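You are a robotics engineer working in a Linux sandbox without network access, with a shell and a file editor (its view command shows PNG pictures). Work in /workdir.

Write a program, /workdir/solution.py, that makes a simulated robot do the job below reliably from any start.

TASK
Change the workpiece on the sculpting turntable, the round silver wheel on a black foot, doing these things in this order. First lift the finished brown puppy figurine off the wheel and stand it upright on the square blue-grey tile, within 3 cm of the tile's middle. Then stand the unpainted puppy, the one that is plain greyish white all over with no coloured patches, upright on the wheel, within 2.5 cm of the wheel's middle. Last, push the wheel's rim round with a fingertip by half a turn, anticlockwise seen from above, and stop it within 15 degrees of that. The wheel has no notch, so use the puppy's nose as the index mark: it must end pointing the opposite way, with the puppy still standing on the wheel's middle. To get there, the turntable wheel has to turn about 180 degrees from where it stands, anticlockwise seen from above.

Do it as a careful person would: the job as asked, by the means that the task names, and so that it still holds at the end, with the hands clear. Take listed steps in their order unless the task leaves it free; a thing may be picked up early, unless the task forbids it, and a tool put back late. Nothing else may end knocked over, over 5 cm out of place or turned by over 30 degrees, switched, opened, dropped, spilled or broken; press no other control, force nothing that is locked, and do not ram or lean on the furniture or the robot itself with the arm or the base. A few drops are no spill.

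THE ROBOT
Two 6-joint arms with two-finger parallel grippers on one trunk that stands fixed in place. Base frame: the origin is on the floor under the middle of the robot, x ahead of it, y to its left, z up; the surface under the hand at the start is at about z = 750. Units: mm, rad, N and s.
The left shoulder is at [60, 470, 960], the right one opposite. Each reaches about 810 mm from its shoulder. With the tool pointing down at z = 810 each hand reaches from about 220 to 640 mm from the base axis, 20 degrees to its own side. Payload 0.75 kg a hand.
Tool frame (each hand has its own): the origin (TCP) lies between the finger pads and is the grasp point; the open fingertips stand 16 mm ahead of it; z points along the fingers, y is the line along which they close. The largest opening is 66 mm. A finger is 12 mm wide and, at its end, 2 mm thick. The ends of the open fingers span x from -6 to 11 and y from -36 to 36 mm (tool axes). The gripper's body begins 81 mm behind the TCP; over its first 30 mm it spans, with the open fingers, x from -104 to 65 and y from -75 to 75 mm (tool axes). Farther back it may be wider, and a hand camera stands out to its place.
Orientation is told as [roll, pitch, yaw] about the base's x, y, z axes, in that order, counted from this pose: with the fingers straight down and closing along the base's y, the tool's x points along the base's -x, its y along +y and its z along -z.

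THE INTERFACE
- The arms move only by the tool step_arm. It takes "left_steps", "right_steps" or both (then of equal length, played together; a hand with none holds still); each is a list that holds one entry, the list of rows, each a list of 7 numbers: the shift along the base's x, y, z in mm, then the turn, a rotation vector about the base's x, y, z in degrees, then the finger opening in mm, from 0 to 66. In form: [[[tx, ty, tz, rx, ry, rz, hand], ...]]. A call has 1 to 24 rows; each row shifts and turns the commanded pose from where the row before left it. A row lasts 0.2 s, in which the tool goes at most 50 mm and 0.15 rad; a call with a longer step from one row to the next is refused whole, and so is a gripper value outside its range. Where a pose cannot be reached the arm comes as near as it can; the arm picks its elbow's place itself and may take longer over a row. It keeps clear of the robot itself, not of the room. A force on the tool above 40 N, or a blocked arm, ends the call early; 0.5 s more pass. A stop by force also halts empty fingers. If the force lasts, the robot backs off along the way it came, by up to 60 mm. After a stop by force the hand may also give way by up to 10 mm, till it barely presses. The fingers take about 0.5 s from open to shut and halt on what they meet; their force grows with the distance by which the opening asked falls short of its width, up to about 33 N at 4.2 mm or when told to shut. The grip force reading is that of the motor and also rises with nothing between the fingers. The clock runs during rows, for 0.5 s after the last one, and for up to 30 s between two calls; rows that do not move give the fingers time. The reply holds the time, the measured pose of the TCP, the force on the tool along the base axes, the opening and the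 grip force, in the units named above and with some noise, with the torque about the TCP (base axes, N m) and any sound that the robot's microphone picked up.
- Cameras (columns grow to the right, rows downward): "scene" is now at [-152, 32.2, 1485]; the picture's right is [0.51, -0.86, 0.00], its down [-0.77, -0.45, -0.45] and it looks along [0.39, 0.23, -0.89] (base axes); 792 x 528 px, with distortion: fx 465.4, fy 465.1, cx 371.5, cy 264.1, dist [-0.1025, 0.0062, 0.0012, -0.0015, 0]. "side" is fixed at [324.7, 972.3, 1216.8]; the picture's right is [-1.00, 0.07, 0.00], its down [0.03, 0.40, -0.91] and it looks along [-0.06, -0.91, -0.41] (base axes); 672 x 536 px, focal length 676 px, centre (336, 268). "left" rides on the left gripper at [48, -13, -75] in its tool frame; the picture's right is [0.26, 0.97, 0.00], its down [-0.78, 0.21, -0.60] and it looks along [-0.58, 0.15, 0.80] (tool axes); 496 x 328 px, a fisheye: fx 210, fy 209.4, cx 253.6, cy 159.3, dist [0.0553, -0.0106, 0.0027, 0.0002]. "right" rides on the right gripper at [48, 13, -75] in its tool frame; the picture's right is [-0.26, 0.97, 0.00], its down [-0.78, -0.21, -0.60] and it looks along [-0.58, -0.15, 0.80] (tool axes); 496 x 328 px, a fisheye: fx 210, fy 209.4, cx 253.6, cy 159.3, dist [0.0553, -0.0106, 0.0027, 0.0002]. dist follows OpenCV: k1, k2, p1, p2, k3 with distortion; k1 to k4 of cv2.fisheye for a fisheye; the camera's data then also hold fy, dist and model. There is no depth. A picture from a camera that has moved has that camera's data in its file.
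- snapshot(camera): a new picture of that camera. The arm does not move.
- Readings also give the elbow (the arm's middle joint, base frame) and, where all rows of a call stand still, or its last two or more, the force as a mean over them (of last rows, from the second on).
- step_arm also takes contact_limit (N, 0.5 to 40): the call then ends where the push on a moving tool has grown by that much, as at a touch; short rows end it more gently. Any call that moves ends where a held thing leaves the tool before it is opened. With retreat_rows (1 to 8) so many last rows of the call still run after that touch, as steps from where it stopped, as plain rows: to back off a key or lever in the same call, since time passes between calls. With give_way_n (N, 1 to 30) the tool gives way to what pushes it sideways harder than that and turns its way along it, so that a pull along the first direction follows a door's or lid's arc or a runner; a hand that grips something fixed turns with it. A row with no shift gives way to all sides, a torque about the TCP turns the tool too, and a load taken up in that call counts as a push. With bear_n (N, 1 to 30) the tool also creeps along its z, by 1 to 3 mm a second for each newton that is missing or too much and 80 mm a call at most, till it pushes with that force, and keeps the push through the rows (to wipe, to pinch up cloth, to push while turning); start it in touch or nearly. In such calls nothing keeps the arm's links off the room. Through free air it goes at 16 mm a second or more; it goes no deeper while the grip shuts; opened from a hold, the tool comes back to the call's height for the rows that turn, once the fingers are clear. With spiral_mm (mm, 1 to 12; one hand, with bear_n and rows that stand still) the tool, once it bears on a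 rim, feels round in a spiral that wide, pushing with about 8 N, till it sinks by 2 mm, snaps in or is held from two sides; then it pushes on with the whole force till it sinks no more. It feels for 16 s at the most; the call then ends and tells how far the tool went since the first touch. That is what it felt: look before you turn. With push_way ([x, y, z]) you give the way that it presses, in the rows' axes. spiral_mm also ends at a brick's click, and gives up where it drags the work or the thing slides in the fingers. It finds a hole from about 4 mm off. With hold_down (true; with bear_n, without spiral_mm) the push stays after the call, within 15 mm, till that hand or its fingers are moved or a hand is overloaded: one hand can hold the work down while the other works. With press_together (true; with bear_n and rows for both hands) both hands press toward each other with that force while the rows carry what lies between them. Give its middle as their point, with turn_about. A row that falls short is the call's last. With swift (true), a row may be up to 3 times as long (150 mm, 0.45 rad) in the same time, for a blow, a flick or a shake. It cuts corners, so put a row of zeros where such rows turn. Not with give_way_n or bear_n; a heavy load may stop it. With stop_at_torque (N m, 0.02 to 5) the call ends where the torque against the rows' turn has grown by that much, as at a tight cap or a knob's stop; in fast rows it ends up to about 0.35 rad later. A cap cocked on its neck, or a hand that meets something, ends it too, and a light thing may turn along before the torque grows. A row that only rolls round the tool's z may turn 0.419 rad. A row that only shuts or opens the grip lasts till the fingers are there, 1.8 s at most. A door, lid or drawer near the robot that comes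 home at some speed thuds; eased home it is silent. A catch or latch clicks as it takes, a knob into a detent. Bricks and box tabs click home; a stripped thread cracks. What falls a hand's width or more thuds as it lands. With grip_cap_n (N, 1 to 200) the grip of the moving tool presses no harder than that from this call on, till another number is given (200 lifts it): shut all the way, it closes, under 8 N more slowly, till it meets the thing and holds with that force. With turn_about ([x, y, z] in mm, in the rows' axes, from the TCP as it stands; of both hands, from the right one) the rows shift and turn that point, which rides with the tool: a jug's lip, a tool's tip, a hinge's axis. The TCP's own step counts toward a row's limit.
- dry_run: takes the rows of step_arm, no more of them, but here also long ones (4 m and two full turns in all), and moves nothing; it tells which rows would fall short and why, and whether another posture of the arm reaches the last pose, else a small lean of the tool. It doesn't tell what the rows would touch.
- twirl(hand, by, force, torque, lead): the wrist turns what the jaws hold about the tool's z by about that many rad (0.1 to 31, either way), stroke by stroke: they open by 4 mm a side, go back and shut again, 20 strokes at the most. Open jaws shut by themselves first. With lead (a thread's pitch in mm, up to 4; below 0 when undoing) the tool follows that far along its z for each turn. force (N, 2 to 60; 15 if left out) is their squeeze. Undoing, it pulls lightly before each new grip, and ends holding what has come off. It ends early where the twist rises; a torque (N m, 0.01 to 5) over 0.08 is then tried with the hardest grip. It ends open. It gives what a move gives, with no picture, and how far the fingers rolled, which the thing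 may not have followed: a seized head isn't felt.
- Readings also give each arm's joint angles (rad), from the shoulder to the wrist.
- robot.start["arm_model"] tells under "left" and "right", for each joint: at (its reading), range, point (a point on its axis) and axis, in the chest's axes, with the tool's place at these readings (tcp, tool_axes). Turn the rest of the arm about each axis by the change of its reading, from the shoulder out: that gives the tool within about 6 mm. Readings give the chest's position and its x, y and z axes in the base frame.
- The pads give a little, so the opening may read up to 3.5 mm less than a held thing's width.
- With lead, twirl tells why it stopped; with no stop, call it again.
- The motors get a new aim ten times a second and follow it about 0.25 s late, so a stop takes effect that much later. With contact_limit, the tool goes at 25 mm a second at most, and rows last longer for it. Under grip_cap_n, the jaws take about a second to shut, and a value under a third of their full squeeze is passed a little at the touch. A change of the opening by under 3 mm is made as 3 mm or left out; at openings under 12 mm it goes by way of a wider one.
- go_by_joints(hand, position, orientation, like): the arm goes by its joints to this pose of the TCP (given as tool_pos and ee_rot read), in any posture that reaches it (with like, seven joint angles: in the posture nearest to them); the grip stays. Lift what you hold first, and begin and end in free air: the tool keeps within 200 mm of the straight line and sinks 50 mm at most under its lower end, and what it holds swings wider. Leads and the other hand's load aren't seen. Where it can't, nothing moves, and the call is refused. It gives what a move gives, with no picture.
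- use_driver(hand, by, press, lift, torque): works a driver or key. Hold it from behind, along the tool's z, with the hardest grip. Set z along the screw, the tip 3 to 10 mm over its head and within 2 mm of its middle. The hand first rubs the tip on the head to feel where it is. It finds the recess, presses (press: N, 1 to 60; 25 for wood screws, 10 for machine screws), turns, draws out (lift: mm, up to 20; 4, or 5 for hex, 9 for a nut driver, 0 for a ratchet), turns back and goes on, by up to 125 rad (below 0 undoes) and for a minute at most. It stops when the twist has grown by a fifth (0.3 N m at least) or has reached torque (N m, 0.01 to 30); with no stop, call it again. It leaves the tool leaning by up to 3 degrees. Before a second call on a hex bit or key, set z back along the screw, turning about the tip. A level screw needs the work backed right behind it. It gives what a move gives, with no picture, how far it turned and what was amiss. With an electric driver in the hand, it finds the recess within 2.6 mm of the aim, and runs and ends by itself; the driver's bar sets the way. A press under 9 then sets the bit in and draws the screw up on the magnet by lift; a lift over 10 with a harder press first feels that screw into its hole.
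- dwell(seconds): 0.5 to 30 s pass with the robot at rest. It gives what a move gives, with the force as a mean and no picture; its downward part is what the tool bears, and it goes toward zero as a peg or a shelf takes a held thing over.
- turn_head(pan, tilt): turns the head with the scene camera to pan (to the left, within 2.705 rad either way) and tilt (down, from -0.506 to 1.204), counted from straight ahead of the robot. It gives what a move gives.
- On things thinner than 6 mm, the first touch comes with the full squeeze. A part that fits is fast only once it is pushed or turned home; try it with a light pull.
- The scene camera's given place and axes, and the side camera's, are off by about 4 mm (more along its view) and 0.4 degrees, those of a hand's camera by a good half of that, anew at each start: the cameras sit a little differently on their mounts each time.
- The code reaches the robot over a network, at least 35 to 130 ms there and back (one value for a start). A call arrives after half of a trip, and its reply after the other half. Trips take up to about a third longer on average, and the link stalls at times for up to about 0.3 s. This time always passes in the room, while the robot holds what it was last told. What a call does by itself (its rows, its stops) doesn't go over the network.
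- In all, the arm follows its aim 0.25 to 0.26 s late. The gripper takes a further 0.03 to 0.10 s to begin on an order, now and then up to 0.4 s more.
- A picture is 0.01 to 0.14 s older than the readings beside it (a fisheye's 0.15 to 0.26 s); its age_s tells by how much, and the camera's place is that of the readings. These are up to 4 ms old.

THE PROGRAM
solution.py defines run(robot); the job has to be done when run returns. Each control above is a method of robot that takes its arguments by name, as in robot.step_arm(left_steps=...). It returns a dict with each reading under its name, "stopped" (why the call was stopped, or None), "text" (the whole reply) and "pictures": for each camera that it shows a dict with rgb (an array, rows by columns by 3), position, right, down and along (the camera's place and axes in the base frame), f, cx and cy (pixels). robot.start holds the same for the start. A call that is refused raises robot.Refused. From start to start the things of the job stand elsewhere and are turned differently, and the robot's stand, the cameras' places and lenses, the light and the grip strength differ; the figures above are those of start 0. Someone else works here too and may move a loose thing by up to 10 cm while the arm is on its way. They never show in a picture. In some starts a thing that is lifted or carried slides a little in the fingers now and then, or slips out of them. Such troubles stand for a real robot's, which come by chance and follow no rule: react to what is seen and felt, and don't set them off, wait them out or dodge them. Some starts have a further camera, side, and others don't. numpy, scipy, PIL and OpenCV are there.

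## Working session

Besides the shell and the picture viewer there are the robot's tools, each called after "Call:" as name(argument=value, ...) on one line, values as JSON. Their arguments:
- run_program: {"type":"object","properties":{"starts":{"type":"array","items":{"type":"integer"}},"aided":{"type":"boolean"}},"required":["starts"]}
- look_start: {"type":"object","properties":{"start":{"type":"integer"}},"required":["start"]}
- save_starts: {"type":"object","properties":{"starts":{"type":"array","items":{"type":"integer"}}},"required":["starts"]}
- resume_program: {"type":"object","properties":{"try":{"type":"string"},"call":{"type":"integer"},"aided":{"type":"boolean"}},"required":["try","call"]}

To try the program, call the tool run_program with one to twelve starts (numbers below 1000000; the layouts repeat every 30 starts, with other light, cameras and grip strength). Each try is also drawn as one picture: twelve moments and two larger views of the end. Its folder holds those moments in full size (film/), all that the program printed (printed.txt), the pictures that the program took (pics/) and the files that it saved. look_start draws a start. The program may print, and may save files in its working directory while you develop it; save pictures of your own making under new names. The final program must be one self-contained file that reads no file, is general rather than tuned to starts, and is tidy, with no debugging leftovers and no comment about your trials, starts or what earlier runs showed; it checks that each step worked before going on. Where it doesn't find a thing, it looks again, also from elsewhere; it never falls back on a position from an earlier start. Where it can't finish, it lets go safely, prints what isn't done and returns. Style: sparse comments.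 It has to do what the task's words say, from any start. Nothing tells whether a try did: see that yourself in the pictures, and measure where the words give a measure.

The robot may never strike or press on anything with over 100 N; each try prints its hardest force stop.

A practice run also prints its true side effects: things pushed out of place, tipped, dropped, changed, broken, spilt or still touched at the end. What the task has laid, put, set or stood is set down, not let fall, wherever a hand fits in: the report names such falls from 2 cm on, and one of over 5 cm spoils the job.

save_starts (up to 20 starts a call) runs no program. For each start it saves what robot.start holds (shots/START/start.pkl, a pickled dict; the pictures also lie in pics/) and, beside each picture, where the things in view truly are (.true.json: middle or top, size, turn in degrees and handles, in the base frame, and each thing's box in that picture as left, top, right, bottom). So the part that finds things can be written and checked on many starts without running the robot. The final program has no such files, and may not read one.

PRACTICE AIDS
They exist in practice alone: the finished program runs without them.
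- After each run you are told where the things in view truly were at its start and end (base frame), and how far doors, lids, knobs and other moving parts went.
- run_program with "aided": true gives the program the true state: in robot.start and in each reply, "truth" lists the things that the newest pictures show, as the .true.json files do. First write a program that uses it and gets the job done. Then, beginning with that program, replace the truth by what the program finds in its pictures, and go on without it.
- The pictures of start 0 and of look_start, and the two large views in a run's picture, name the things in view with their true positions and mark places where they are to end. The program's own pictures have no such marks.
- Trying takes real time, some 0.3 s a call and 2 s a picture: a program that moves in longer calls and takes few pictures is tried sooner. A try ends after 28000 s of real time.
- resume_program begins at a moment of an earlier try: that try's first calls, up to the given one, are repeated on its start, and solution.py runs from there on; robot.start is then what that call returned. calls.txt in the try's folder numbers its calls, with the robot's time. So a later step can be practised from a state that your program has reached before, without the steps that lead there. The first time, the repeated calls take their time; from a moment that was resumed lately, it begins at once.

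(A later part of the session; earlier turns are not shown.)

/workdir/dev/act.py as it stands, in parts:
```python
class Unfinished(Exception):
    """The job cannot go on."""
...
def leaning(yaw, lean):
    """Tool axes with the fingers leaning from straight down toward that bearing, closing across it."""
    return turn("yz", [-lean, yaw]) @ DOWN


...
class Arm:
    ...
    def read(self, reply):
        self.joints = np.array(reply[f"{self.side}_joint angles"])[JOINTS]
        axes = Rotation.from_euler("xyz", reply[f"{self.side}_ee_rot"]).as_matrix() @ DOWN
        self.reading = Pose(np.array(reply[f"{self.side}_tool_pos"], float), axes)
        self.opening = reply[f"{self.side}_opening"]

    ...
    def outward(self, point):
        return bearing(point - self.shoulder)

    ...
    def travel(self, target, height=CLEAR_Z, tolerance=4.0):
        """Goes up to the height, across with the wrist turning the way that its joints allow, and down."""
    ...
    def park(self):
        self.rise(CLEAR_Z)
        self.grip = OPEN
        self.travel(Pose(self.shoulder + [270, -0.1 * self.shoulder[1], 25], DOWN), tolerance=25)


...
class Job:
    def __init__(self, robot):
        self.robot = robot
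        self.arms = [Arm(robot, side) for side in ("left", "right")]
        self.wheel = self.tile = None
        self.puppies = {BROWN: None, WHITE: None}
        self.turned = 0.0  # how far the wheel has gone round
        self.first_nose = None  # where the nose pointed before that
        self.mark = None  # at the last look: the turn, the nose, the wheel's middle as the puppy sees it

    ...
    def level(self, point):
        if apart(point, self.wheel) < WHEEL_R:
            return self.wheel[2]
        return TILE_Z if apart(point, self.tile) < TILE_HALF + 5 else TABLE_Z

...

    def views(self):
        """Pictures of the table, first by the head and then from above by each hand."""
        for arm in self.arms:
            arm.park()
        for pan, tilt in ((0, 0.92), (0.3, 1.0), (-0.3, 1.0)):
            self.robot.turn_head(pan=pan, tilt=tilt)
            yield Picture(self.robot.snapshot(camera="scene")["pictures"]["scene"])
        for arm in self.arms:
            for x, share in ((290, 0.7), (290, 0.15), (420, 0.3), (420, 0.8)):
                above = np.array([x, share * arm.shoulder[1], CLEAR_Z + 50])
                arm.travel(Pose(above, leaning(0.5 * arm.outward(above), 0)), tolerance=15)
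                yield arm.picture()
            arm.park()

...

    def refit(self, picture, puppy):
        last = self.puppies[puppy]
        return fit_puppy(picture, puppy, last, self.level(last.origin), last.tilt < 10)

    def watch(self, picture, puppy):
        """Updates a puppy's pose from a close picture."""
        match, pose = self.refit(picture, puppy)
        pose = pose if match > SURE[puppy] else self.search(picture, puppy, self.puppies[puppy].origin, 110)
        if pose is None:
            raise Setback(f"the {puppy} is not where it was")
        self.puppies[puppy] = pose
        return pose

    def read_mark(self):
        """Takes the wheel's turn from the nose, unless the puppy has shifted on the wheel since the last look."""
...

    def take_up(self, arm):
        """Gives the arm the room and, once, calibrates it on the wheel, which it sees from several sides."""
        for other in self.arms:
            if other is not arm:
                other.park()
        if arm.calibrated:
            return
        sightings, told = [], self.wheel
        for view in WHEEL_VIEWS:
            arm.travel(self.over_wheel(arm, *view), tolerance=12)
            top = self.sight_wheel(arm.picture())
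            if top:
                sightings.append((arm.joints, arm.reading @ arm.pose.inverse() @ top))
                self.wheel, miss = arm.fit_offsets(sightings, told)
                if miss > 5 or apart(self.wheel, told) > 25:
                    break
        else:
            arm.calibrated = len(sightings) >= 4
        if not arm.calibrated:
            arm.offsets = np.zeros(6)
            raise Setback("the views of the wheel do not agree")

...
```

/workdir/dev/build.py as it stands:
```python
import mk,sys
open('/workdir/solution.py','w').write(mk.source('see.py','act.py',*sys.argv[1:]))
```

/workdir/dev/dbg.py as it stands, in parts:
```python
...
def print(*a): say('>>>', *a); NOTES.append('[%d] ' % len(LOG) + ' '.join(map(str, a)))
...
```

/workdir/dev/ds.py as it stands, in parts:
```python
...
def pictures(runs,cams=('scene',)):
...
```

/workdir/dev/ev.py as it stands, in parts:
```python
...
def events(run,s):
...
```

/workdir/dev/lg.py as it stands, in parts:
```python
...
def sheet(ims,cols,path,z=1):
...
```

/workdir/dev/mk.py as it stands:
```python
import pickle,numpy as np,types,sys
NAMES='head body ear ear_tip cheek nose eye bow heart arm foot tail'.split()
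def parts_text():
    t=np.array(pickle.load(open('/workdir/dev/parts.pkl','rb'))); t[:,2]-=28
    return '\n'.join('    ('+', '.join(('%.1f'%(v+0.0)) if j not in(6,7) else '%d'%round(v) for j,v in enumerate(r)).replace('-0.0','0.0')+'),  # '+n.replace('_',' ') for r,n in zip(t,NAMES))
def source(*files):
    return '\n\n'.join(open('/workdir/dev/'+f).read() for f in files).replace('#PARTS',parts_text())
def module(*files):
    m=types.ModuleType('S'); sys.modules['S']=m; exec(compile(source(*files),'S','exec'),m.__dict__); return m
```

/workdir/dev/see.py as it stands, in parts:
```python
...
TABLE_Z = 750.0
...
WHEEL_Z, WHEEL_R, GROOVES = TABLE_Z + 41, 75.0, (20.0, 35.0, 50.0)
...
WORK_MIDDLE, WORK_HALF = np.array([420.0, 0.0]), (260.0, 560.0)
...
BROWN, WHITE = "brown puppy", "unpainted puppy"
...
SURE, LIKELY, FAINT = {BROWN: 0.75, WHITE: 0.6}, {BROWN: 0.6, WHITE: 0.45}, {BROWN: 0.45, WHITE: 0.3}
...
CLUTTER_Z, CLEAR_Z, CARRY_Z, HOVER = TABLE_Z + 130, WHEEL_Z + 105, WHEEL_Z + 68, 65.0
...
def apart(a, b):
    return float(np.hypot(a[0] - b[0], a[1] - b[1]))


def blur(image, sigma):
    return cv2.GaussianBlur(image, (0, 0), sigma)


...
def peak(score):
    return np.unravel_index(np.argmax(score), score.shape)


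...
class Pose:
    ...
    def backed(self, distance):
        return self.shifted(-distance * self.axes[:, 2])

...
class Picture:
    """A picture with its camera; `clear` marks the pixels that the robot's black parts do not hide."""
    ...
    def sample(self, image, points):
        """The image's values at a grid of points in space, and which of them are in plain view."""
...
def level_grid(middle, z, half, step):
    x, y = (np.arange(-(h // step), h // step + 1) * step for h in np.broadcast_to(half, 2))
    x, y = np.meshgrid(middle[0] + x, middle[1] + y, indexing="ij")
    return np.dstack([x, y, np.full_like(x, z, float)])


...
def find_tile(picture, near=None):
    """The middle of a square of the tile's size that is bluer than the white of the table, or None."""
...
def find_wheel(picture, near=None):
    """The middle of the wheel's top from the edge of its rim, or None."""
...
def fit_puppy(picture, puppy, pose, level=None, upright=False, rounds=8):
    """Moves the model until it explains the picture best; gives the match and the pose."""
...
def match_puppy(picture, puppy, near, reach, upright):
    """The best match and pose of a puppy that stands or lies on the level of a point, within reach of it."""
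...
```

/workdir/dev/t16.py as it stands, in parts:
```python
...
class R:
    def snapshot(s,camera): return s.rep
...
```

```bash
cd /workdir/dev; python - <<'E'
s=open('act.py').read()
a=s.index('    def views(self)'); b=s.index('    def refit(self')
s=s[:a]+'''    def head_picture(self, pan, tilt):
        self.robot.turn_head(pan=pan, tilt=tilt)
        return Picture(self.robot.snapshot(camera="scene")["pictures"]["scene"])

    def news(self, grid):
        """How much detail the head camera sees at these points that was not there at first."""
        (first, _), (now, seen) = (picture.sample(picture.log, grid) for picture in self.overviews)
        first, now = (blur(image, 0.5) - blur(image, 3) for image in (first, now))
        return blur((((now - first) ** 2 - first ** 2) * seen), 5)

    def places_to_look(self):
        """Where something new has turned up on the table, and then all over it."""
        grid = level_grid(WORK_MIDDLE, TABLE_Z + 20, WORK_HALF, 2.0)
        news = self.news(grid)
        for _ in range(3):
            at = peak(news)
            if news[at] > 3e-4:
                yield grid[at]
            news[np.linalg.norm(grid - grid[at], axis=-1) < 70] = 0
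        yield from (np.array([x, y, TABLE_Z]) for x in (265, 430) for y in (80, 240, 400, -80, -240, -400))

    def views(self):
        """Pictures by the head and then from above by a hand, each with the place that it is aimed at, if any."""
        for arm in self.arms:
            arm.park()
        picture = self.head_picture(0, 0.92)
        self.overviews = [*self.overviews[:1], picture] if self.overviews else [picture, picture]
        yield picture, None
        for pan in (0.3, -0.3):
            yield self.head_picture(pan, 1.0), None
        for place in self.places_to_look():
            arm = min(self.arms, key=lambda arm: apart(arm.shoulder, place))
            self.make_room(arm)
            arm.travel(Pose(np.r_[place[:2], CLEAR_Z], leaning(arm.outward(place), 20)).backed(10), tolerance=15)
            yield arm.picture(), place

    def survey(self):
        """Finds the wheel, the tile and both puppies afresh."""
        wheel = tile = None
        missing = [BROWN, WHITE]
        for picture, place in self.views():
            wheel = find_wheel(picture) if wheel is None else wheel
            tile = find_tile(picture) if tile is None else tile
            if wheel is None or tile is None:
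                continue
            self.wheel, self.tile = wheel, tile
            for puppy in list(missing):
                last = self.puppies[puppy]
                if place is None:
                    pose = last and self.search(picture, puppy, last.origin, 45, SURE)
                    pose = pose or self.search(picture, puppy, WORK_MIDDLE, WORK_HALF, SURE)
                else:
                    pose = self.search(picture, puppy, place, 85, LIKELY, lying=True)
                if pose:
                    self.puppies[puppy] = pose
                    missing.remove(puppy)
            if not missing:
                return self.read_mark()
        lost = "wheel" if wheel is None else "tile" if tile is None else missing[0]
        raise Unfinished(f"the {lost} is nowhere to be seen")

    def search(self, picture, puppy, near, reach, least, lying=False):
        """The pose of a puppy within reach of a point, or None. One that lies cannot have been there at first."""
        best, found = least[puppy], None
        areas = [(np.r_[near[:2], TABLE_Z], reach)]
        if np.all(np.abs(near[:2] - self.wheel[:2]) < np.add(reach, WHEEL_R)):
            areas.insert(0, (self.wheel, WHEEL_R))
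        for upright in (True, False)[:1 + lying]:
            for middle, half in areas:
                _, pose = match_puppy(picture, puppy, middle, half, upright)
                if pose and abs(self.level(pose.origin) - middle[2]) < 10:
                    match, pose = fit_puppy(picture, puppy, pose, self.level(pose.origin), upright)
                    old = self.news(level_grid(pose.origin, pose.origin[2], 30, 2.0))[15, 15] < -1e-4
                    if match > best and not (old and match < SURE[puppy] + 0.1 * (not upright)):
                        best, found = match, pose
                if found and best > SURE[puppy]:
                    return found
        return found

'''+s[b:]
s=s.replace('''        pose = pose if match > SURE[puppy] else self.search(picture, puppy, self.puppies[puppy].origin, 110)
''','''        if match < SURE[puppy]:
            last = self.puppies[puppy]
            pose = self.search(picture, puppy, last.origin, 45, LIKELY, lying=last.tilt > 10)
''')
s=s.replace('''    def take_up(self, arm):
        """Gives the arm the room and, once, calibrates it on the wheel, which it sees from several sides."""
        for other in self.arms:
            if other is not arm:
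                other.park()
''','''    def make_room(self, arm):
        for other in self.arms:
            if other is not arm:
                other.park()

    def take_up(self, arm):
        """Gives the arm the room and, once, calibrates it on the wheel, which it sees from several sides."""
        self.make_room(arm)
''')
s=s.replace("        self.wheel = self.tile = None\n","        self.wheel = self.tile = None\n        self.overviews = []  # the head camera's first and latest picture of the table\n")
open('act.py','w').write(s)
E
cat > t23.py <<'E'
import mk,ds,lg,numpy as np,cv2
S=mk.module('see.py','act.py')
np.set_printoptions(precision=0,suppress=True,linewidth=220)
ims=[]
for run,s,calls in ((13,11,(42,90)),(13,12,(52,)),(13,14,(50,153,190))):
    P=[(i,d,T) for r,s2,i,cam,d,T,_ in ds.pictures([run]) if s2==s]
    j=S.Job.__new__(S.Job); first=S.Picture(P[0][1])
    for i,d,T in P:
        if i not in calls: continue
        j.overviews=[first,S.Picture(d)]
        g=S.level_grid(S.WORK_MIDDLE,770,S.WORK_HALF,2.); n=j.news(g)
        pl=list(j.places_to_look())[:-12]
        print(s,i,[(p[:2],'%.0f'%(1e4*j.news(S.level_grid(p,770,30,2.))[15,15])) for p in pl],[T[k]['centre'][:2] for k in T if 'figurine' in k and 'puppy' in k],'min %.0f'%(n.min()*1e4))
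        rgb=j.overviews[1].sample(j.overviews[1].rgb,g)[0]
        ims+=[rgb[::-1,::-1],np.dstack([128+n*3e5]*3)[::-1,::-1]]
lg.sheet(ims,2,'a.png',0.8)
E
python t23.py
```

```text
11 42 [(array([514., 560.]), '736'), (array([314., 154.]), '385'), (array([612., 194.]), '10')] [[305.0, 154.0], [389.0, -74.0]] min -819
11 90 [(array([510., 560.]), '203'), (array([298., 334.]), '229'), (array([612., 198.]), '8')] [[306.0, 334.0], [389.0, -74.0]] min -793
12 52 [(array([234., 230.]), '442'), (array([512., 560.]), '186'), (array([ 504., -542.]), '97')] [[228.0, 253.0], [359.0, -256.0]] min -960
14 50 [(array([366., 102.]), '327'), (array([390.,  36.]), '10'), (array([604., 190.]), '4')] [[349.0, 106.0], [393.0, -214.0]] min -686
14 153 [(array([286., 292.]), '343'), (array([ 498., -544.]), '129'), (array([510., 560.]), '-51')] [[270.0, 280.0], [138.0, -112.0]] min -676
14 190 [(array([286., 292.]), '337'), (array([510., 560.]), '-19'), (array([ 502., -550.]), '138')] [[270.0, 280.0], [144.0, -116.0]] min -672
```

View /workdir/dev/a.png

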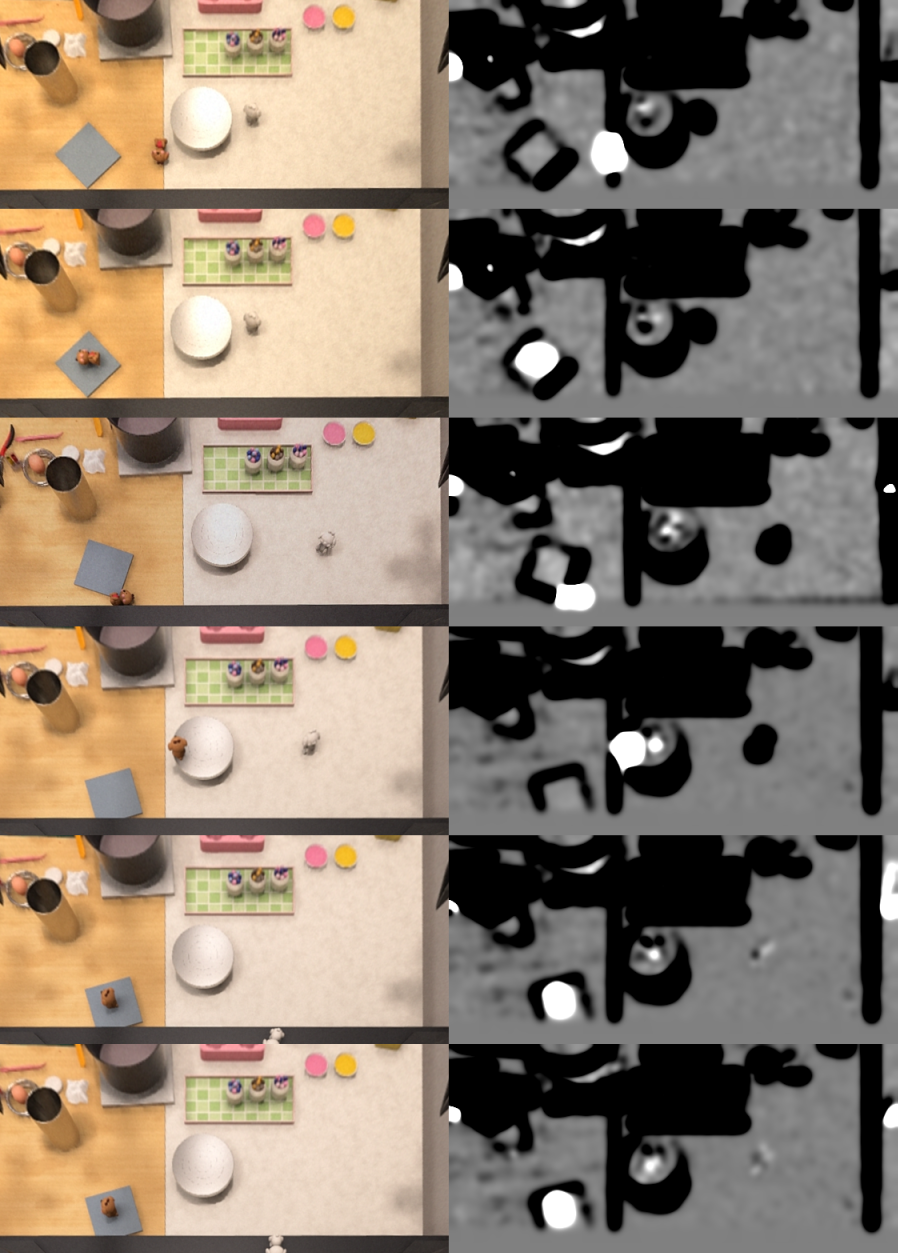

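```bash
cd /workdir/dev; python - <<'E'
s=open('act.py').read()
s=s.replace("grid = level_grid(WORK_MIDDLE, TABLE_Z + 20, WORK_HALF, 2.0)","grid = level_grid(WORK_MIDDLE, TABLE_Z + 20, np.multiply(WORK_HALF, 0.85), 2.0)").replace("news[at] > 3e-4","news[at] > 0.001").replace("[15, 15] < -1e-4","[15, 15] < -0.001")
open('act.py','w').write(s)
E
python build.py dbg.py
cat > sm.py <<'E'
import sys,glob,re,lg,numpy as np,ev
for f in sorted(glob.glob(f'/workdir/runs/{int(sys.argv[1]):03d}_*')):
    s=int(f.split('start')[1]); t=open(f+'/debug.txt').read()
    g=lambda pat:[float(x) for x in re.findall(pat,t)]
    mn=lambda v:'%.2f'%min(v) if v else '-'
    print(s,'miss',g(r'miss ([\d.]+)'),'refit b',mn([x for x in g(r'refit b m ([\d.]+)') if x>.35]),'u',mn([x for x in g(r'refit u m ([\d.]+)') if x>.3]),'hold b',mn(g(r'hold b m ([\d.]+)')),'u',mn(g(r'hold u m ([\d.]+)')),
      'touch',[float(z.split()[-1]) for z in re.findall(r' z \[([^\]]*)\]',t)],'strokes',re.findall(r'stroke ([-\d.]+) spin ([-\d.]+)',t),'cost',max(g(r'cost (-?\d+)')),t.strip().split('\n')[-1])
    for e in ev.events(sys.argv[1],s): print('    ',e[:150])
    for l in t.split('\n'):
        if '>>>' in l and 'Done' not in l: print('    ',l[:150])
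E
```

```text
(no output)
```

Call:
run_program(starts=[3,11,12,13,14,15,16,17,18,19], aided=true)

```text
start 3: the program ran to its end; ended at 305 s after 191 calls; force stops 0; side effects: none; picture: runs/014_start3/film.png
truly, at the start (base frame, mm): brown puppy figurine middle [418.0, 50.0, 817.0], turned 90.0 degrees; grey work tile middle [408.0, 230.0, 753.0], turned -163.0 degrees; unpainted puppy figurine middle [383.0, -182.0, 776.0], turned -125.0 degrees; sculpting turntable top [420.0, 50.0, 791.0], turned 90.0 degrees; turntable wheel middle [420.0, 50.0, 786.0], turned to 0.0 degrees (shut 0.0, open 360.0); sculpting turntable middle [420.0, 50.0, 765.0], turned 90.0 degrees; clay pebble pot middle [619.0, -84.0, 775.0], turned 130.0 degrees; clay flower pot middle [625.0, -140.0, 775.0], turned 90.0 degrees; clay berry pot middle [613.0, -28.0, 775.0], turned 170.0 degrees; checked drying tray middle [610.0, -40.0, 754.0], turned 90.0 degrees; steel tool cup middle [520.0, 405.0, 795.0], turned 90.0 degrees; pink paint dish middle [695.0, -235.0, 756.0], turned 90.0 degrees; crumpled tissue middle [632.0, 376.0, 760.0]
truly, at the end (base frame, mm): brown puppy figurine middle [408.0, 230.0, 782.0], turned 152.0 degrees; grey work tile middle [408.0, 230.0, 753.0], turned -163.0 degrees; unpainted puppy figurine middle [418.0, 49.0, 817.0], turned 57.0 degrees; sculpting turntable top [420.0, 50.0, 791.0], turned -94.0 degrees; turntable wheel middle [420.0, 50.0, 786.0], turned to 176.3 degrees (shut 0.0, open 360.0); steel tool cup middle [520.0, 405.0, 795.0], turned 90.0 degrees; patterned mug middle [520.0, 663.0, 797.0], turned 150.0 degrees; peach clay ball middle [612.0, 510.0, 765.0]; small wire coil middle [614.0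, 508.0, 755.0], turned 90.0 degrees; crumpled tissue middle [632.0, 376.0, 760.0]; white clay disc middle [648.0, 433.0, 754.0]; short pink modelling tool middle [694.0, 512.0, 754.0], turned 96.0 degrees; long-nose pliers handle middle [674.0, 593.0, 755.0], turned to -0.0 degrees (shut 0.0, open 14.0); sculpting turntable middle [420.0, 50.0, 765.0], turned 90.0 degrees
truly, parts that move: turntable wheel turns from 0 (shut) to 360 (open) degrees: 0 at the start, -0.9 to 176.3 on the way, 176.3 at the end; long-nose pliers handle turns from 0 (shut) to 14 (open) degrees: -0 at the start, -0 to -0 on the way, -0 at the end
[191] Done.

start 11: the program ran to its end; ended at 289 s after 186 calls; force stops 0; side effects: none; picture: runs/014_start11/film.png
truly, at the start (base frame, mm): brown puppy figurine middle [368.0, 50.0, 817.0], turned 90.0 degrees; grey work tile middle [301.0, 342.0, 753.0], turned 43.0 degrees; unpainted puppy figurine middle [389.0, -74.0, 776.0], turned 68.0 degrees; sculpting turntable top [370.0, 50.0, 791.0], turned 90.0 degrees; turntable wheel middle [370.0, 50.0, 786.0], turned to 0.0 degrees (shut 0.0, open 360.0); sculpting turntable middle [370.0, 50.0, 765.0], turned 90.0 degrees; steel tool cup middle [470.0, 405.0, 795.0], turned 90.0 degrees; clay berry pot middle [563.0, -28.0, 775.0], turned 170.0 degrees; clay pebble pot middle [569.0, -84.0, 775.0], turned 130.0 degrees; checked drying tray middle [560.0, -40.0, 754.0], turned 90.0 degrees; clay flower pot middle [575.0, -140.0, 775.0], turned 90.0 degrees; crumpled tissue middle [582.0, 376.0, 760.0]; black saucepan middle [705.0, 179.0, 817.0], turned -36.0 degrees; white tile middle [638.0, 222.0, 755.0], turned 93.0 degrees; white clay disc middle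 [598.0, 433.0, 754.0]; peach clay ball middle [562.0, 510.0, 765.0]
truly, at the end (base frame, mm): brown puppy figurine middle [301.0, 344.0, 782.0], turned 165.0 degrees; grey work tile middle [301.0, 342.0, 753.0], turned 43.0 degrees; unpainted puppy figurine middle [369.0, 50.0, 817.0], turned -124.0 degrees; sculpting turntable top [370.0, 50.0, 791.0], turned -92.0 degrees; turntable wheel middle [370.0, 50.0, 786.0], turned to 178.2 degrees (shut 0.0, open 360.0); steel tool cup middle [470.0, 405.0, 795.0], turned 90.0 degrees; peach clay ball middle [562.0, 510.0, 765.0]; small wire coil middle [564.0, 508.0, 755.0], turned 90.0 degrees; crumpled tissue middle [582.0, 376.0, 760.0]; patterned mug middle [470.0, 663.0, 797.0], turned 150.0 degrees; white clay disc middle [598.0, 433.0, 754.0]; short pink modelling tool middle [644.0, 512.0, 754.0], turned 96.0 degrees; long-nose pliers handle middle [624.0, 593.0, 755.0], turned to -0.0 degrees (shut 0.0, open 14.0); yellow paint dish middle [645.0, -310.0, 756.0], turned 90.0 degrees; white tile middle [638.0, 222.0, 755.0], turned 93.0 degrees; orange plastic scraper middle [691.0, 368.0, 759.0], turned -167.0 degrees
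truly, parts that move: turntable wheel turns from 0 (shut) to 360 (open) degrees: 0 at the start, 0 to 178.2 on the way, 178.2 at the end; long-nose pliers handle turns from 0 (shut) to 14 (open) degrees: -0 at the start, -0 to -0 on the way, -0 at the end
[186] Done.

start 12: the program ran to its end; ended at 298 s after 188 calls; force stops 0; side effects: none; picture: runs/014_start12/film.png
truly, at the start (base frame, mm): brown puppy figurine middle [368.0, 0.0, 817.0], turned 90.0 degrees; grey work tile middle [307.0, 301.0, 753.0], turned -109.0 degrees; unpainted puppy figurine middle [359.0, -256.0, 776.0], turned -124.0 degrees; sculpting turntable top [370.0, 0.0, 791.0], turned 90.0 degrees; turntable wheel middle [370.0, 0.0, 786.0], turned to 0.0 degrees (shut 0.0, open 360.0); sculpting turntable middle [370.0, 0.0, 765.0], turned 90.0 degrees; steel tool cup middle [470.0, 355.0, 795.0], turned 90.0 degrees; clay berry pot middle [563.0, -78.0, 775.0], turned 170.0 degrees; black saucepan middle [705.0, 129.0, 817.0], turned -36.0 degrees; crumpled tissue middle [582.0, 326.0, 760.0]; white tile middle [638.0, 172.0, 755.0], turned 93.0 degrees; checked drying tray middle [560.0, -90.0, 754.0], turned 90.0 degrees; clay pebble pot middle [569.0, -134.0, 775.0], turned 130.0 degrees; clay flower pot middle [575.0, -190.0, 775.0], turned 90.0 degrees; white clay disc middle [598.0, 383.0, 754.0]
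truly, at the end (base frame, mm): brown puppy figurine middle [305.0, 305.0, 782.0], turned -165.0 degrees; grey work tile middle [307.0, 301.0, 753.0], turned -109.0 degrees; unpainted puppy figurine middle [370.0, -1.0, 817.0], turned 45.0 degrees; sculpting turntable top [370.0, -1.0, 791.0], turned -90.0 degrees; turntable wheel middle [370.0, -1.0, 786.0], turned to 180.0 degrees (shut 0.0, open 360.0); steel tool cup middle [470.0, 355.0, 795.0], turned 90.0 degrees; patterned mug middle [470.0, 613.0, 797.0], turned 150.0 degrees; peach clay ball middle [562.0, 460.0, 765.0]; small wire coil middle [564.0, 458.0, 755.0], turned 90.0 degrees; yellow clay punch middle [573.0, 528.0, 763.0], turned 90.0 degrees; red clay punch middle [578.0, 516.0, 763.0], turned 90.0 degrees; small clear box middle [575.0, 522.0, 759.0], turned 125.0 degrees; crumpled tissue middle [582.0, 326.0, 760.0]; white clay disc middle [598.0, 383.0, 754.0]; short pink modelling tool middle [644.0, 462.0, 754.0], turned 96.0 degrees; long-nose pliers handle middle [624.0, 543.0, 755.0], turned to -0.0 degrees (shut 0.0, open 14.0)
truly, parts that move: turntable wheel turns from 0 (shut) to 360 (open) degrees: 0 at the start, -0.2 to 180 on the way, 180 at the end; long-nose pliers handle turns from 0 (shut) to 14 (open) degrees: -0 at the start, -0 to -0 on the way, -0 at the end
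[188] Done.

start 13: the program ran to its end; ended at 271 s after 173 calls; force stops 0; side effects: none; picture: runs/014_start13/film.png
truly, at the start (base frame, mm): brown puppy figurine middle [368.0, -100.0, 817.0], turned 90.0 degrees; grey work tile middle [256.0, 58.0, 753.0], turned 101.0 degrees; unpainted puppy figurine middle [413.0, -302.0, 776.0], turned 8.0 degrees; sculpting turntable top [370.0, -100.0, 791.0], turned 90.0 degrees; turntable wheel middle [370.0, -100.0, 786.0], turned to 0.0 degrees (shut 0.0, open 360.0); sculpting turntable middle [370.0, -100.0, 765.0], turned 90.0 degrees; clay flower pot middle [575.0, -290.0, 775.0], turned 90.0 degrees; steel tool cup middle [470.0, 255.0, 795.0], turned 90.0 degrees; clay pebble pot middle [569.0, -234.0, 775.0], turned 130.0 degrees; pink paint dish middle [645.0, -385.0, 756.0], turned 90.0 degrees; yellow paint dish middle [645.0, -460.0, 756.0], turned 90.0 degrees; clay berry pot middle [563.0, -178.0, 775.0], turned 170.0 degrees; checked drying tray middle [560.0, -190.0, 754.0], turned 90.0 degrees; black saucepan middle [705.0, 29.0, 817.0], turned -36.0 degrees; white tile middle [638.0, 72.0, 755.0], turned 93.0 degrees; crumpled tissue middle [582.0, 226.0, 760.0]
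truly, at the end (base frame, mm): brown puppy figurine middle [256.0, 54.0, 782.0], turned 121.0 degrees; grey work tile middle [256.0, 58.0, 753.0], turned 100.0 degrees; unpainted puppy figurine middle [370.0, -99.0, 817.0], turned -132.0 degrees; sculpting turntable top [370.0, -100.0, 791.0], turned -90.0 degrees; turntable wheel middle [370.0, -100.0, 786.0], turned to 180.4 degrees (shut 0.0, open 360.0); patterned mug middle [470.0, 513.0, 797.0], turned 150.0 degrees; steel tool cup middle [470.0, 255.0, 795.0], turned 90.0 degrees; peach clay ball middle [562.0, 360.0, 765.0]; yellow clay punch middle [573.0, 428.0, 763.0], turned 90.0 degrees; red clay punch middle [578.0, 416.0, 763.0], turned 90.0 degrees; small clear box middle [575.0, 422.0, 759.0], turned 125.0 degrees; small wire coil middle [564.0, 358.0, 755.0], turned 90.0 degrees; clay flower pot middle [575.0, -290.0, 775.0], turned 90.0 degrees; clay pebble pot middle [569.0, -234.0, 775.0], turned 130.0 degrees; clear clay press plate middle [468.0, 675.0, 767.0], turned 98.0 degrees; sealed white clay pack middle [582.0, 569.0, 757.0]
truly, parts that move: turntable wheel turns from 0 (shut) to 360 (open) degrees: 0 at the start, -2.4 to 180.4 on the way, 180.4 at the end; long-nose pliers handle turns from 0 (shut) to 14 (open) degrees: -0 at the start, -0 to -0 on the way, -0 at the end
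[173] Done.

start 14: the program ran to its end; ended at 314 s after 194 calls; force stops 0; side effects: none; picture: runs/014_start14/film.png
truly, at the start (base frame, mm): brown puppy figurine middle [368.0, 50.0, 817.0], turned 90.0 degrees; grey work tile middle [268.0, 280.0, 753.0], turned -74.0 degrees; unpainted puppy figurine middle [393.0, -214.0, 776.0], turned -65.0 degrees; sculpting turntable top [370.0, 50.0, 791.0], turned 90.0 degrees; turntable wheel middle [370.0, 50.0, 786.0], turned to 0.0 degrees (shut 0.0, open 360.0); steel tool cup middle [470.0, 405.0, 795.0], turned 90.0 degrees; sculpting turntable middle [370.0, 50.0, 765.0], turned 90.0 degrees; crumpled tissue middle [582.0, 376.0, 760.0]; black saucepan middle [705.0, 179.0, 817.0], turned -36.0 degrees; white tile middle [638.0, 222.0, 755.0], turned 93.0 degrees; clay berry pot middle [563.0, -28.0, 775.0], turned 170.0 degrees; clay pebble pot middle [569.0, -84.0, 775.0], turned 130.0 degrees; checked drying tray middle [560.0, -40.0, 754.0], turned 90.0 degrees; clay flower pot middle [575.0, -140.0, 775.0], turned 90.0 degrees; white clay disc middle [598.0, 433.0, 754.0]; peach clay ball middle [562.0, 510.0, 765.0]
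truly, at the end (base frame, mm): brown puppy figurine middle [270.0, 282.0, 782.0], turned 151.0 degrees; grey work tile middle [268.0, 280.0, 753.0], turned -74.0 degrees; unpainted puppy figurine middle [371.0, 51.0, 817.0], turned 61.0 degrees; sculpting turntable top [370.0, 50.0, 791.0], turned -90.0 degrees; turntable wheel middle [370.0, 50.0, 786.0], turned to 179.6 degrees (shut 0.0, open 360.0); steel tool cup middle [470.0, 405.0, 795.0], turned 90.0 degrees; peach clay ball middle [562.0, 510.0, 765.0]; patterned mug middle [470.0, 663.0, 797.0], turned 150.0 degrees; small wire coil middle [564.0, 508.0, 755.0], turned 90.0 degrees; crumpled tissue middle [582.0, 376.0, 760.0]; white clay disc middle [598.0, 433.0, 754.0]; short pink modelling tool middle [644.0, 512.0, 754.0], turned 96.0 degrees; long-nose pliers handle middle [624.0, 593.0, 755.0], turned to -0.0 degrees (shut 0.0, open 14.0); yellow paint dish middle [645.0, -310.0, 756.0], turned 90.0 degrees; white tile middle [638.0, 222.0, 755.0], turned 93.0 degrees; orange plastic scraper middle [691.0, 368.0, 759.0], turned -167.0 degrees
truly, parts that move: turntable wheel turns from 0 (shut) to 360 (open) degrees: 0 at the start, -1.9 to 179.6 on the way, 179.6 at the end; long-nose pliers handle turns from 0 (shut) to 14 (open) degrees: -0 at the start, -0 to -0 on the way, -0 at the end
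[194] Done.

start 15: the program ran to its end; ended at 297 s after 183 calls; force stops 0; side effects: none; picture: runs/014_start15/film.png
truly, at the start (base frame, mm): brown puppy figurine middle [368.0, 50.0, 817.0], turned 90.0 degrees; grey work tile middle [427.0, 200.0, 753.0], turned 95.0 degrees; unpainted puppy figurine middle [368.0, -227.0, 776.0], turned -166.0 degrees; sculpting turntable top [370.0, 50.0, 791.0], turned 90.0 degrees; turntable wheel middle [370.0, 50.0, 786.0], turned to 0.0 degrees (shut 0.0, open 360.0); sculpting turntable middle [370.0, 50.0, 765.0], turned 90.0 degrees; steel tool cup middle [470.0, 405.0, 795.0], turned 90.0 degrees; clay pebble pot middle [569.0, -84.0, 775.0], turned 130.0 degrees; clay berry pot middle [563.0, -28.0, 775.0], turned 170.0 degrees; clay flower pot middle [575.0, -140.0, 775.0], turned 90.0 degrees; checked drying tray middle [560.0, -40.0, 754.0], turned 90.0 degrees; crumpled tissue middle [582.0, 376.0, 760.0]; black saucepan middle [705.0, 179.0, 817.0], turned -36.0 degrees; white tile middle [638.0, 222.0, 755.0], turned 93.0 degrees; pink paint dish middle [645.0, -235.0, 756.0], turned 90.0 degrees; white clay disc middle [598.0, 433.0, 754.0]
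truly, at the end (base frame, mm): brown puppy figurine middle [425.0, 198.0, 782.0], turned -178.0 degrees; grey work tile middle [427.0, 200.0, 753.0], turned 95.0 degrees; unpainted puppy figurine middle [369.0, 51.0, 817.0], turned 61.0 degrees; sculpting turntable top [370.0, 50.0, 791.0], turned -88.0 degrees; turntable wheel middle [370.0, 50.0, 786.0], turned to 181.9 degrees (shut 0.0, open 360.0); steel tool cup middle [470.0, 405.0, 795.0], turned 90.0 degrees; peach clay ball middle [562.0, 510.0, 765.0]; patterned mug middle [470.0, 663.0, 797.0], turned 150.0 degrees; small wire coil middle [564.0, 508.0, 755.0], turned 90.0 degrees; crumpled tissue middle [582.0, 376.0, 760.0]; white clay disc middle [598.0, 433.0, 754.0]; short pink modelling tool middle [644.0, 512.0, 754.0], turned 96.0 degrees; long-nose pliers handle middle [624.0, 593.0, 755.0], turned to -0.0 degrees (shut 0.0, open 14.0); yellow paint dish middle [645.0, -310.0, 756.0], turned 90.0 degrees; white tile middle [638.0, 222.0, 755.0], turned 93.0 degrees; orange plastic scraper middle [691.0, 368.0, 759.0], turned -167.0 degrees
truly, parts that move: turntable wheel turns from 0 (shut) to 360 (open) degrees: 0 at the start, -1.5 to 181.9 on the way, 181.9 at the end; long-nose pliers handle turns from 0 (shut) to 14 (open) degrees: -0 at the start, -0 to -0 on the way, -0 at the end
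[183] Done.

start 16: the program ran to its end; ended at 306 s after 203 calls; force stops 0; side effects: none; picture: runs/014_start16/film.png
truly, at the start (base frame, mm): brown puppy figurine middle [368.0, 50.0, 817.0], turned 90.0 degrees; grey work tile middle [436.0, 223.0, 753.0], turned 118.0 degrees; unpainted puppy figurine middle [316.0, -155.0, 776.0], turned -144.0 degrees; sculpting turntable top [370.0, 50.0, 791.0], turned 90.0 degrees; turntable wheel middle [370.0, 50.0, 786.0], turned to 0.0 degrees (shut 0.0, open 360.0); sculpting turntable middle [370.0, 50.0, 765.0], turned 90.0 degrees; steel tool cup middle [470.0, 405.0, 795.0], turned 90.0 degrees; black saucepan middle [705.0, 179.0, 817.0], turned -36.0 degrees; white tile middle [638.0, 222.0, 755.0], turned 93.0 degrees; crumpled tissue middle [582.0, 376.0, 760.0]; clay berry pot middle [563.0, -28.0, 775.0], turned 170.0 degrees; checked drying tray middle [560.0, -40.0, 754.0], turned 90.0 degrees; white clay disc middle [598.0, 433.0, 754.0]; clay pebble pot middle [569.0, -84.0, 775.0], turned 130.0 degrees; peach clay ball middle [562.0, 510.0, 765.0]; orange plastic scraper middle [691.0, 368.0, 759.0], turned -167.0 degrees
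truly, at the end (base frame, mm): brown puppy figurine middle [435.0, 223.0, 782.0], turned 151.0 degrees; grey work tile middle [436.0, 223.0, 753.0], turned 118.0 degrees; unpainted puppy figurine middle [370.0, 50.0, 817.0], turned 64.0 degrees; sculpting turntable top [370.0, 50.0, 791.0], turned -88.0 degrees; turntable wheel middle [370.0, 50.0, 786.0], turned to 182.3 degrees (shut 0.0, open 360.0); steel tool cup middle [470.0, 405.0, 795.0], turned 90.0 degrees; peach clay ball middle [562.0, 510.0, 765.0]; small wire coil middle [564.0, 508.0, 755.0], turned 90.0 degrees; patterned mug middle [470.0, 663.0, 797.0], turned 150.0 degrees; crumpled tissue middle [582.0, 376.0, 760.0]; white clay disc middle [598.0, 433.0, 754.0]; short pink modelling tool middle [644.0, 512.0, 754.0], turned 96.0 degrees; yellow paint dish middle [645.0, -310.0, 756.0], turned 90.0 degrees; long-nose pliers handle middle [624.0, 593.0, 755.0], turned to -0.0 degrees (shut 0.0, open 14.0); white tile middle [638.0, 222.0, 755.0], turned 93.0 degrees; orange plastic scraper middle [691.0, 368.0, 759.0], turned -167.0 degrees
truly, parts that move: turntable wheel turns from 0 (shut) to 360 (open) degrees: 0 at the start, -0.3 to 182.5 on the way, 182.3 at the end; long-nose pliers handle turns from 0 (shut) to 14 (open) degrees: -0 at the start, -0 to -0 on the way, -0 at the end
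[203] Done.

start 17: the program ran to its end; ended at 278 s after 182 calls; force stops 0; side effects: none; picture: runs/014_start17/film.png
truly, at the start (base frame, mm): brown puppy figurine middle [368.0, 0.0, 817.0], turned 90.0 degrees; grey work tile middle [426.0, 169.0, 753.0], turned 106.0 degrees; unpainted puppy figurine middle [398.0, -232.0, 776.0], turned -118.0 degrees; sculpting turntable top [370.0, 0.0, 791.0], turned 90.0 degrees; turntable wheel middle [370.0, 0.0, 786.0], turned to 0.0 degrees (shut 0.0, open 360.0); steel tool cup middle [470.0, 355.0, 795.0], turned 90.0 degrees; sculpting turntable middle [370.0, 0.0, 765.0], turned 90.0 degrees; crumpled tissue middle [582.0, 326.0, 760.0]; black saucepan middle [705.0, 129.0, 817.0], turned -36.0 degrees; white tile middle [638.0, 172.0, 755.0], turned 93.0 degrees; clay flower pot middle [575.0, -190.0, 775.0], turned 90.0 degrees; clay pebble pot middle [569.0, -134.0, 775.0], turned 130.0 degrees; white clay disc middle [598.0, 383.0, 754.0]; clay berry pot middle [563.0, -78.0, 775.0], turned 170.0 degrees; checked drying tray middle [560.0, -90.0, 754.0], turned 90.0 degrees; peach clay ball middle [562.0, 461.0, 765.0]
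truly, at the end (base frame, mm): brown puppy figurine middle [428.0, 167.0, 782.0], turned 135.0 degrees; grey work tile middle [426.0, 169.0, 753.0], turned 106.0 degrees; unpainted puppy figurine middle [373.0, 1.0, 817.0], turned 49.0 degrees; sculpting turntable top [370.0, 0.0, 791.0], turned -87.0 degrees; turntable wheel middle [370.0, 0.0, 786.0], turned to 183.4 degrees (shut 0.0, open 360.0); steel tool cup middle [470.0, 355.0, 795.0], turned 90.0 degrees; patterned mug middle [470.0, 614.0, 797.0], turned 150.0 degrees; peach clay ball middle [562.0, 461.0, 765.0]; small wire coil middle [564.0, 458.0, 755.0], turned 90.0 degrees; yellow clay punch middle [572.0, 528.0, 763.0], turned 90.0 degrees; red clay punch middle [577.0, 516.0, 763.0], turned 90.0 degrees; small clear box middle [575.0, 522.0, 759.0], turned 125.0 degrees; crumpled tissue middle [582.0, 326.0, 760.0]; white clay disc middle [598.0, 383.0, 754.0]; yellow paint dish middle [645.0, -360.0, 756.0], turned 90.0 degrees; short pink modelling tool middle [644.0, 462.0, 754.0], turned 96.0 degrees
truly, parts that move: turntable wheel turns from 0 (shut) to 360 (open) degrees: 0 at the start, 0 to 183.4 on the way, 183.4 at the end; long-nose pliers handle turns from 0 (shut) to 14 (open) degrees: -0 at the start, -0 to -0 on the way, -0 at the end
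[182] Done.

start 18: the program ran to its end; ended at 404 s after 226 calls; force stops 0; side effects: none; picture: runs/014_start18/film.png
truly, at the start (base frame, mm): brown puppy figurine middle [418.0, 50.0, 817.0], turned 90.0 degrees; grey work tile middle [490.0, 244.0, 753.0], turned 58.0 degrees; unpainted puppy figurine middle [313.0, -114.0, 776.0], turned 44.0 degrees; sculpting turntable top [420.0, 50.0, 791.0], turned 90.0 degrees; turntable wheel middle [420.0, 50.0, 786.0], turned to 0.0 degrees (shut 0.0, open 360.0); sculpting turntable middle [420.0, 50.0, 765.0], turned 90.0 degrees; clay flower pot middle [625.0, -140.0, 775.0], turned 90.0 degrees; clay pebble pot middle [619.0, -84.0, 775.0], turned 130.0 degrees; clay berry pot middle [613.0, -28.0, 775.0], turned 170.0 degrees; checked drying tray middle [610.0, -40.0, 754.0], turned 90.0 degrees; pink paint dish middle [695.0, -235.0, 756.0], turned 90.0 degrees; yellow paint dish middle [695.0, -310.0, 756.0], turned 90.0 degrees
truly, at the end (base frame, mm): brown puppy figurine middle [486.0, 244.0, 782.0], turned 165.0 degrees; grey work tile middle [490.0, 244.0, 753.0], turned 58.0 degrees; unpainted puppy figurine middle [421.0, 48.0, 817.0], turned -128.0 degrees; sculpting turntable top [420.0, 50.0, 791.0], turned -96.0 degrees; turntable wheel middle [420.0, 50.0, 786.0], turned to 174.2 degrees (shut 0.0, open 360.0); steel tool cup middle [520.0, 405.0, 795.0], turned 90.0 degrees; patterned mug middle [520.0, 663.0, 797.0], turned 150.0 degrees; peach clay ball middle [612.0, 510.0, 765.0]; small wire coil middle [614.0, 508.0, 755.0], turned 90.0 degrees; crumpled tissue middle [632.0, 376.0, 760.0]; white clay disc middle [648.0, 433.0, 754.0]; short pink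 modelling tool middle [694.0, 512.0, 754.0], turned 96.0 degrees; sculpting turntable middle [420.0, 50.0, 765.0], turned 90.0 degrees
truly, parts that move: turntable wheel turns from 0 (shut) to 360 (open) degrees: 0 at the start, -1.8 to 174.2 on the way, 174.2 at the end; long-nose pliers handle turns from 0 (shut) to 14 (open) degrees: -0 at the start, -0 to -0 on the way, -0 at the end
[156] Looking again: the unpainted puppy is not where it was
[162] Looking again: the unpainted puppy is not where it was
[169] Looking again: the unpainted puppy is not where it was
[175] Looking again: the unpainted puppy is not where it was
[181] Looking again: the unpainted puppy is not where it was
[226] Done.

start 19: the program ran to its end; ended at 379 s after 201 calls; force stops 0; side effects: none; picture: runs/014_start19/film.png
truly, at the start (base frame, mm): brown puppy figurine middle [368.0, -50.0, 817.0], turned 90.0 degrees; grey work tile middle [357.0, 108.0, 753.0], turned 90.0 degrees; unpainted puppy figurine middle [378.0, -262.0, 776.0], turned 31.0 degrees; sculpting turntable top [370.0, -50.0, 791.0], turned 90.0 degrees; turntable wheel middle [370.0, -50.0, 786.0], turned to 0.0 degrees (shut 0.0, open 360.0); sculpting turntable middle [370.0, -50.0, 765.0], turned 90.0 degrees; steel tool cup middle [470.0, 305.0, 795.0], turned 90.0 degrees; crumpled tissue middle [582.0, 276.0, 760.0]; clay berry pot middle [563.0, -128.0, 775.0], turned 170.0 degrees; clay pebble pot middle [569.0, -184.0, 775.0], turned 130.0 degrees; black saucepan middle [705.0, 79.0, 817.0], turned -36.0 degrees; checked drying tray middle [560.0, -140.0, 754.0], turned 90.0 degrees; white tile middle [638.0, 122.0, 755.0], turned 93.0 degrees; clay flower pot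 middle [575.0, -240.0, 775.0], turned 90.0 degrees; white clay disc middle [598.0, 333.0, 754.0]; peach clay ball middle [562.0, 410.0, 765.0]
truly, at the end (base frame, mm): brown puppy figurine middle [355.0, 107.0, 782.0], turned 90.0 degrees; grey work tile middle [357.0, 108.0, 753.0], turned 90.0 degrees; unpainted puppy figurine middle [378.0, -262.0, 776.0], turned 31.0 degrees; sculpting turntable top [370.0, -50.0, 791.0], turned 90.0 degrees; turntable wheel middle [370.0, -50.0, 786.0], turned to 0.1 degrees (shut 0.0, open 360.0); clay flower pot middle [575.0, -240.0, 775.0], turned 90.0 degrees; clay pebble pot middle [569.0, -184.0, 775.0], turned 130.0 degrees; sculpting turntable middle [370.0, -50.0, 765.0], turned 90.0 degrees; checked drying tray middle [560.0, -140.0, 754.0], turned 90.0 degrees; clay berry pot middle [563.0, -128.0, 775.0], turned 170.0 degrees; steel tool cup middle [470.0, 305.0, 795.0], turned 90.0 degrees; patterned mug middle [470.0, 563.0, 797.0], turned 150.0 degrees; pink paint dish middle [645.0, -335.0, 756.0], turned 90.0 degrees; peach clay ball middle [562.0, 410.0, 765.0]; small wire coil middle [564.0, 408.0, 755.0], turned 90.0 degrees; yellow clay punch middle [573.0, 478.0, 763.0], turned 90.0 degrees
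truly, parts that move: turntable wheel turns from 0 (shut) to 360 (open) degrees: 0 at the start, 0 to 0.1 on the way, 0.1 at the end; long-nose pliers handle turns from 0 (shut) to 14 (open) degrees: -0 at the start, -0 to -0 on the way, -0 at the end
[169] Looking again: the unpainted puppy is not where it was
[177] Looking again: the unpainted puppy is not where it was
[185] Looking again: the unpainted puppy is not where it was
[193] Looking again: the unpainted puppy is not where it was
[201] Looking again: the unpainted puppy is not where it was
[201] Stopped, as too many setbacks. Not done: stand the unpainted puppy on the wheel; push the wheel round by half a turn.
```

```bash
cd /workdir/dev; cp ../solution.py base3.py; python sm.py 14 | grep -v "Looking again"| cut -c1-230; grep -v "^      \|  ! " ../runs/014_start19/debug.txt | sed -n '16,26p' | cut -c1-170;  grep -v "^      \|  ! " ../runs/014_start18/debug.txt | grep -A4 "^\[15[0-6]" | cut -c1-170
```

```text
11 miss [0.8, 1.0] refit b 0.88 u 0.61 hold b 0.89 u 0.58 touch [-1.2, -0.2, 2.2, 2.0, 2.0] strokes [('60.3', '59.9'), ('59.9', '116.8'), ('64.2', '178.2')] cost 5.0 [186] cpu 20
12 miss [0.9, 0.9] refit b 0.88 u 0.55 hold b 0.88 u 0.65 touch [-0.5, -0.3, 2.4, 2.2, 2.2] strokes [('60.0', '58.5'), ('61.7', '115.8'), ('67.2', '180.0')] cost 5.0 [188] cpu 28
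13 miss [0.8] refit b 0.81 u 0.68 hold b 0.86 u 0.66 touch [0.9, 0.5, 2.6, 2.3, 2.4] strokes [('60.2', '57.4'), ('60.5', '116.9'), ('61.8', '180.4')] cost 2.0 [173] cpu 27
     [7-8] brown puppy figurine [ 368. -100.  817.] 90.0 -> [351. -74. 817.] 89.0 tilt 0 hand 79 t=23.2
14 miss [1.1, 1.8] refit b 0.86 u 0.59 hold b 0.93 u 0.61 touch [-2.1, -0.8, 1.2, 1.0, 1.2] strokes [('60.9', '58.4'), ('62.6', '119.9'), ('61.8', '179.6')] cost 5.0 [194] cpu 27
15 miss [1.0, 1.4] refit b 0.89 u 0.63 hold b 0.85 u 0.58 touch [0.5, 1.2, 2.0, 2.0, 2.1] strokes [('60.8', '59.3'), ('62.0', '122.4'), ('59.2', '181.9')] cost 5.0 [183] cpu 24
     [6-7] brown puppy figurine [368.  50. 817.] 90.0 -> [353.  23. 817.] 90.0 tilt 0 hand 107 t=22.3
16 miss [1.1, 1.5] refit b 0.87 u 0.63 hold b 0.86 u 0.61 touch [0.2, 0.5, 2.1, 2.3, 2.2] strokes [('60.3', '58.7'), ('62.4', '121.3'), ('60.0', '182.3')] cost 11.0 [203] cpu 21
17 miss [0.8, 1.1] refit b 0.86 u 0.63 hold b 0.90 u 0.59 touch [2.1, -0.4, 2.1, 2.0, 1.9] strokes [('60.2', '59.7'), ('61.1', '118.7'), ('63.7', '183.4')] cost 2.0 [182] cpu 22
18 miss [1.1, 0.5] refit b 0.87 u 0.56 hold b 0.82 u 0.65 touch [-0.1, -0.6, 3.1, 2.8, 3.0] strokes [('59.7', '57.1'), ('59.1', '114.8'), ('62.9', '174.2')] cost 21.0 [226] cpu 60
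     [6-7] brown puppy figurine [418.  50. 817.] 90.0 -> [392.  34. 817.] 91.0 tilt 0 hand 103 t=22.5
19 miss [1.1, 1.5] refit b 0.87 u - hold b 0.51 u - touch [0.3] strokes [] cost 3.0 [201] cpu 80
     [201] >>> Stopped, as too many setbacks. Not done: stand the unpainted puppy on the wheel; push the wheel round by half a turn.
3 miss [2.1, 0.9] refit b 0.86 u 0.65 hold b 0.89 u 0.63 touch [-0.5, 1.0, 1.8, 2.2, 1.8] strokes [('60.6', '56.9'), ('62.3', '115.7'), ('64.5', '176.3')] cost 10.0 [191] cpu 20
[67] plan right [ 381.9 -257.1  786.2] yaw 30 lean 5 54 cost 2 
[85] cal right 7 [ 0.7 -0.2  0.1 -2.3  0.9  2.4] [ 45.2  14.6 -69.2] miss 1.5 wheel err [-1.6 -2.1  0. ] tile err [-1.  4.  0.] spin 0.1 turned 0.0
[89] refit u m 0.19 true [378.0, -262.0, 776.0] tilt 0 err [ 1.1  1.  -0.4] dh 2.4 mytilt 0.0
[89] >>> Looking again: the unpainted puppy is not where it was
[93] survey m 0.54..0.86(30) cpu 17 wheel err [0.5 5.  0. ] tile err [-1.  4.  0.] spin 0.1 turned 0.0 
[93] plan right [ 381.9 -257.1  786.2] yaw 30 lean 5 54 cost 2 
[97] refit u m 0.20 true [378.0, -262.0, 776.0] tilt 0 err [ 0.8  1.  -0.4] dh 0.9 mytilt 0.0
[97] >>> Looking again: the unpainted puppy is not where it was
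[101] survey m 0.52..0.86(30) cpu 22 wheel err [-1.  2.  0.] tile err [-1.  4.  0.] spin 0.1 turned 0.0 
[101] plan right [ 381.9 -257.1  786.2] yaw 30 lean 5 54 cost 2 
[105] refit u m 0.20 true [378.0, -262.0, 776.0] tilt 0 err [ 0.2  0.7 -0.4] dh 3.1 mytilt 0.0
[150] goal True wheel err [2.  1.2 0.1] tile err [ 4. -6.  0.] spin 57.1 turned 60.5
[150] refit u m 0.60 true [418.0, 50.0, 817.0] tilt 0 err [ 1.8  1.6 -0.3] dh 3.0 mytilt 0.0
[150] >>> Looking again: the unpainted puppy is not where it was
[153] survey m 0.59..0.78(39) cpu 25 wheel err [ 4.5 -2.   0. ] tile err [ 4. -6.  0.] spin 57.1 turned 57.5 
[156] goal True wheel err [2.  1.4 0.1] tile err [ 4. -6.  0.] spin 57.1 turned 57.5
[156] refit u m 0.58 true [418.0, 50.0, 817.0] tilt 0 err [ 2.   1.5 -0.3] dh 3.4 mytilt 0.0
[156] >>> Looking again: the unpainted puppy is not where it was
[159] survey m 0.58..0.78(39) cpu 31 wheel err [ 4.5 -2.   0. ] tile err [ 4. -6.  0.] spin 57.1 turned 57.5 
[162] goal True wheel err [ 1.6  1.5 -0. ] tile err [ 4. -6.  0.] spin 57.1 turned 57.5
[162] refit u m 0.58 true [418.0, 50.0, 817.0] tilt 0 err [ 1.9  1.7 -0.4] dh 4.3 mytilt 0.0
[162] >>> Looking again: the unpainted puppy is not where it was
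```

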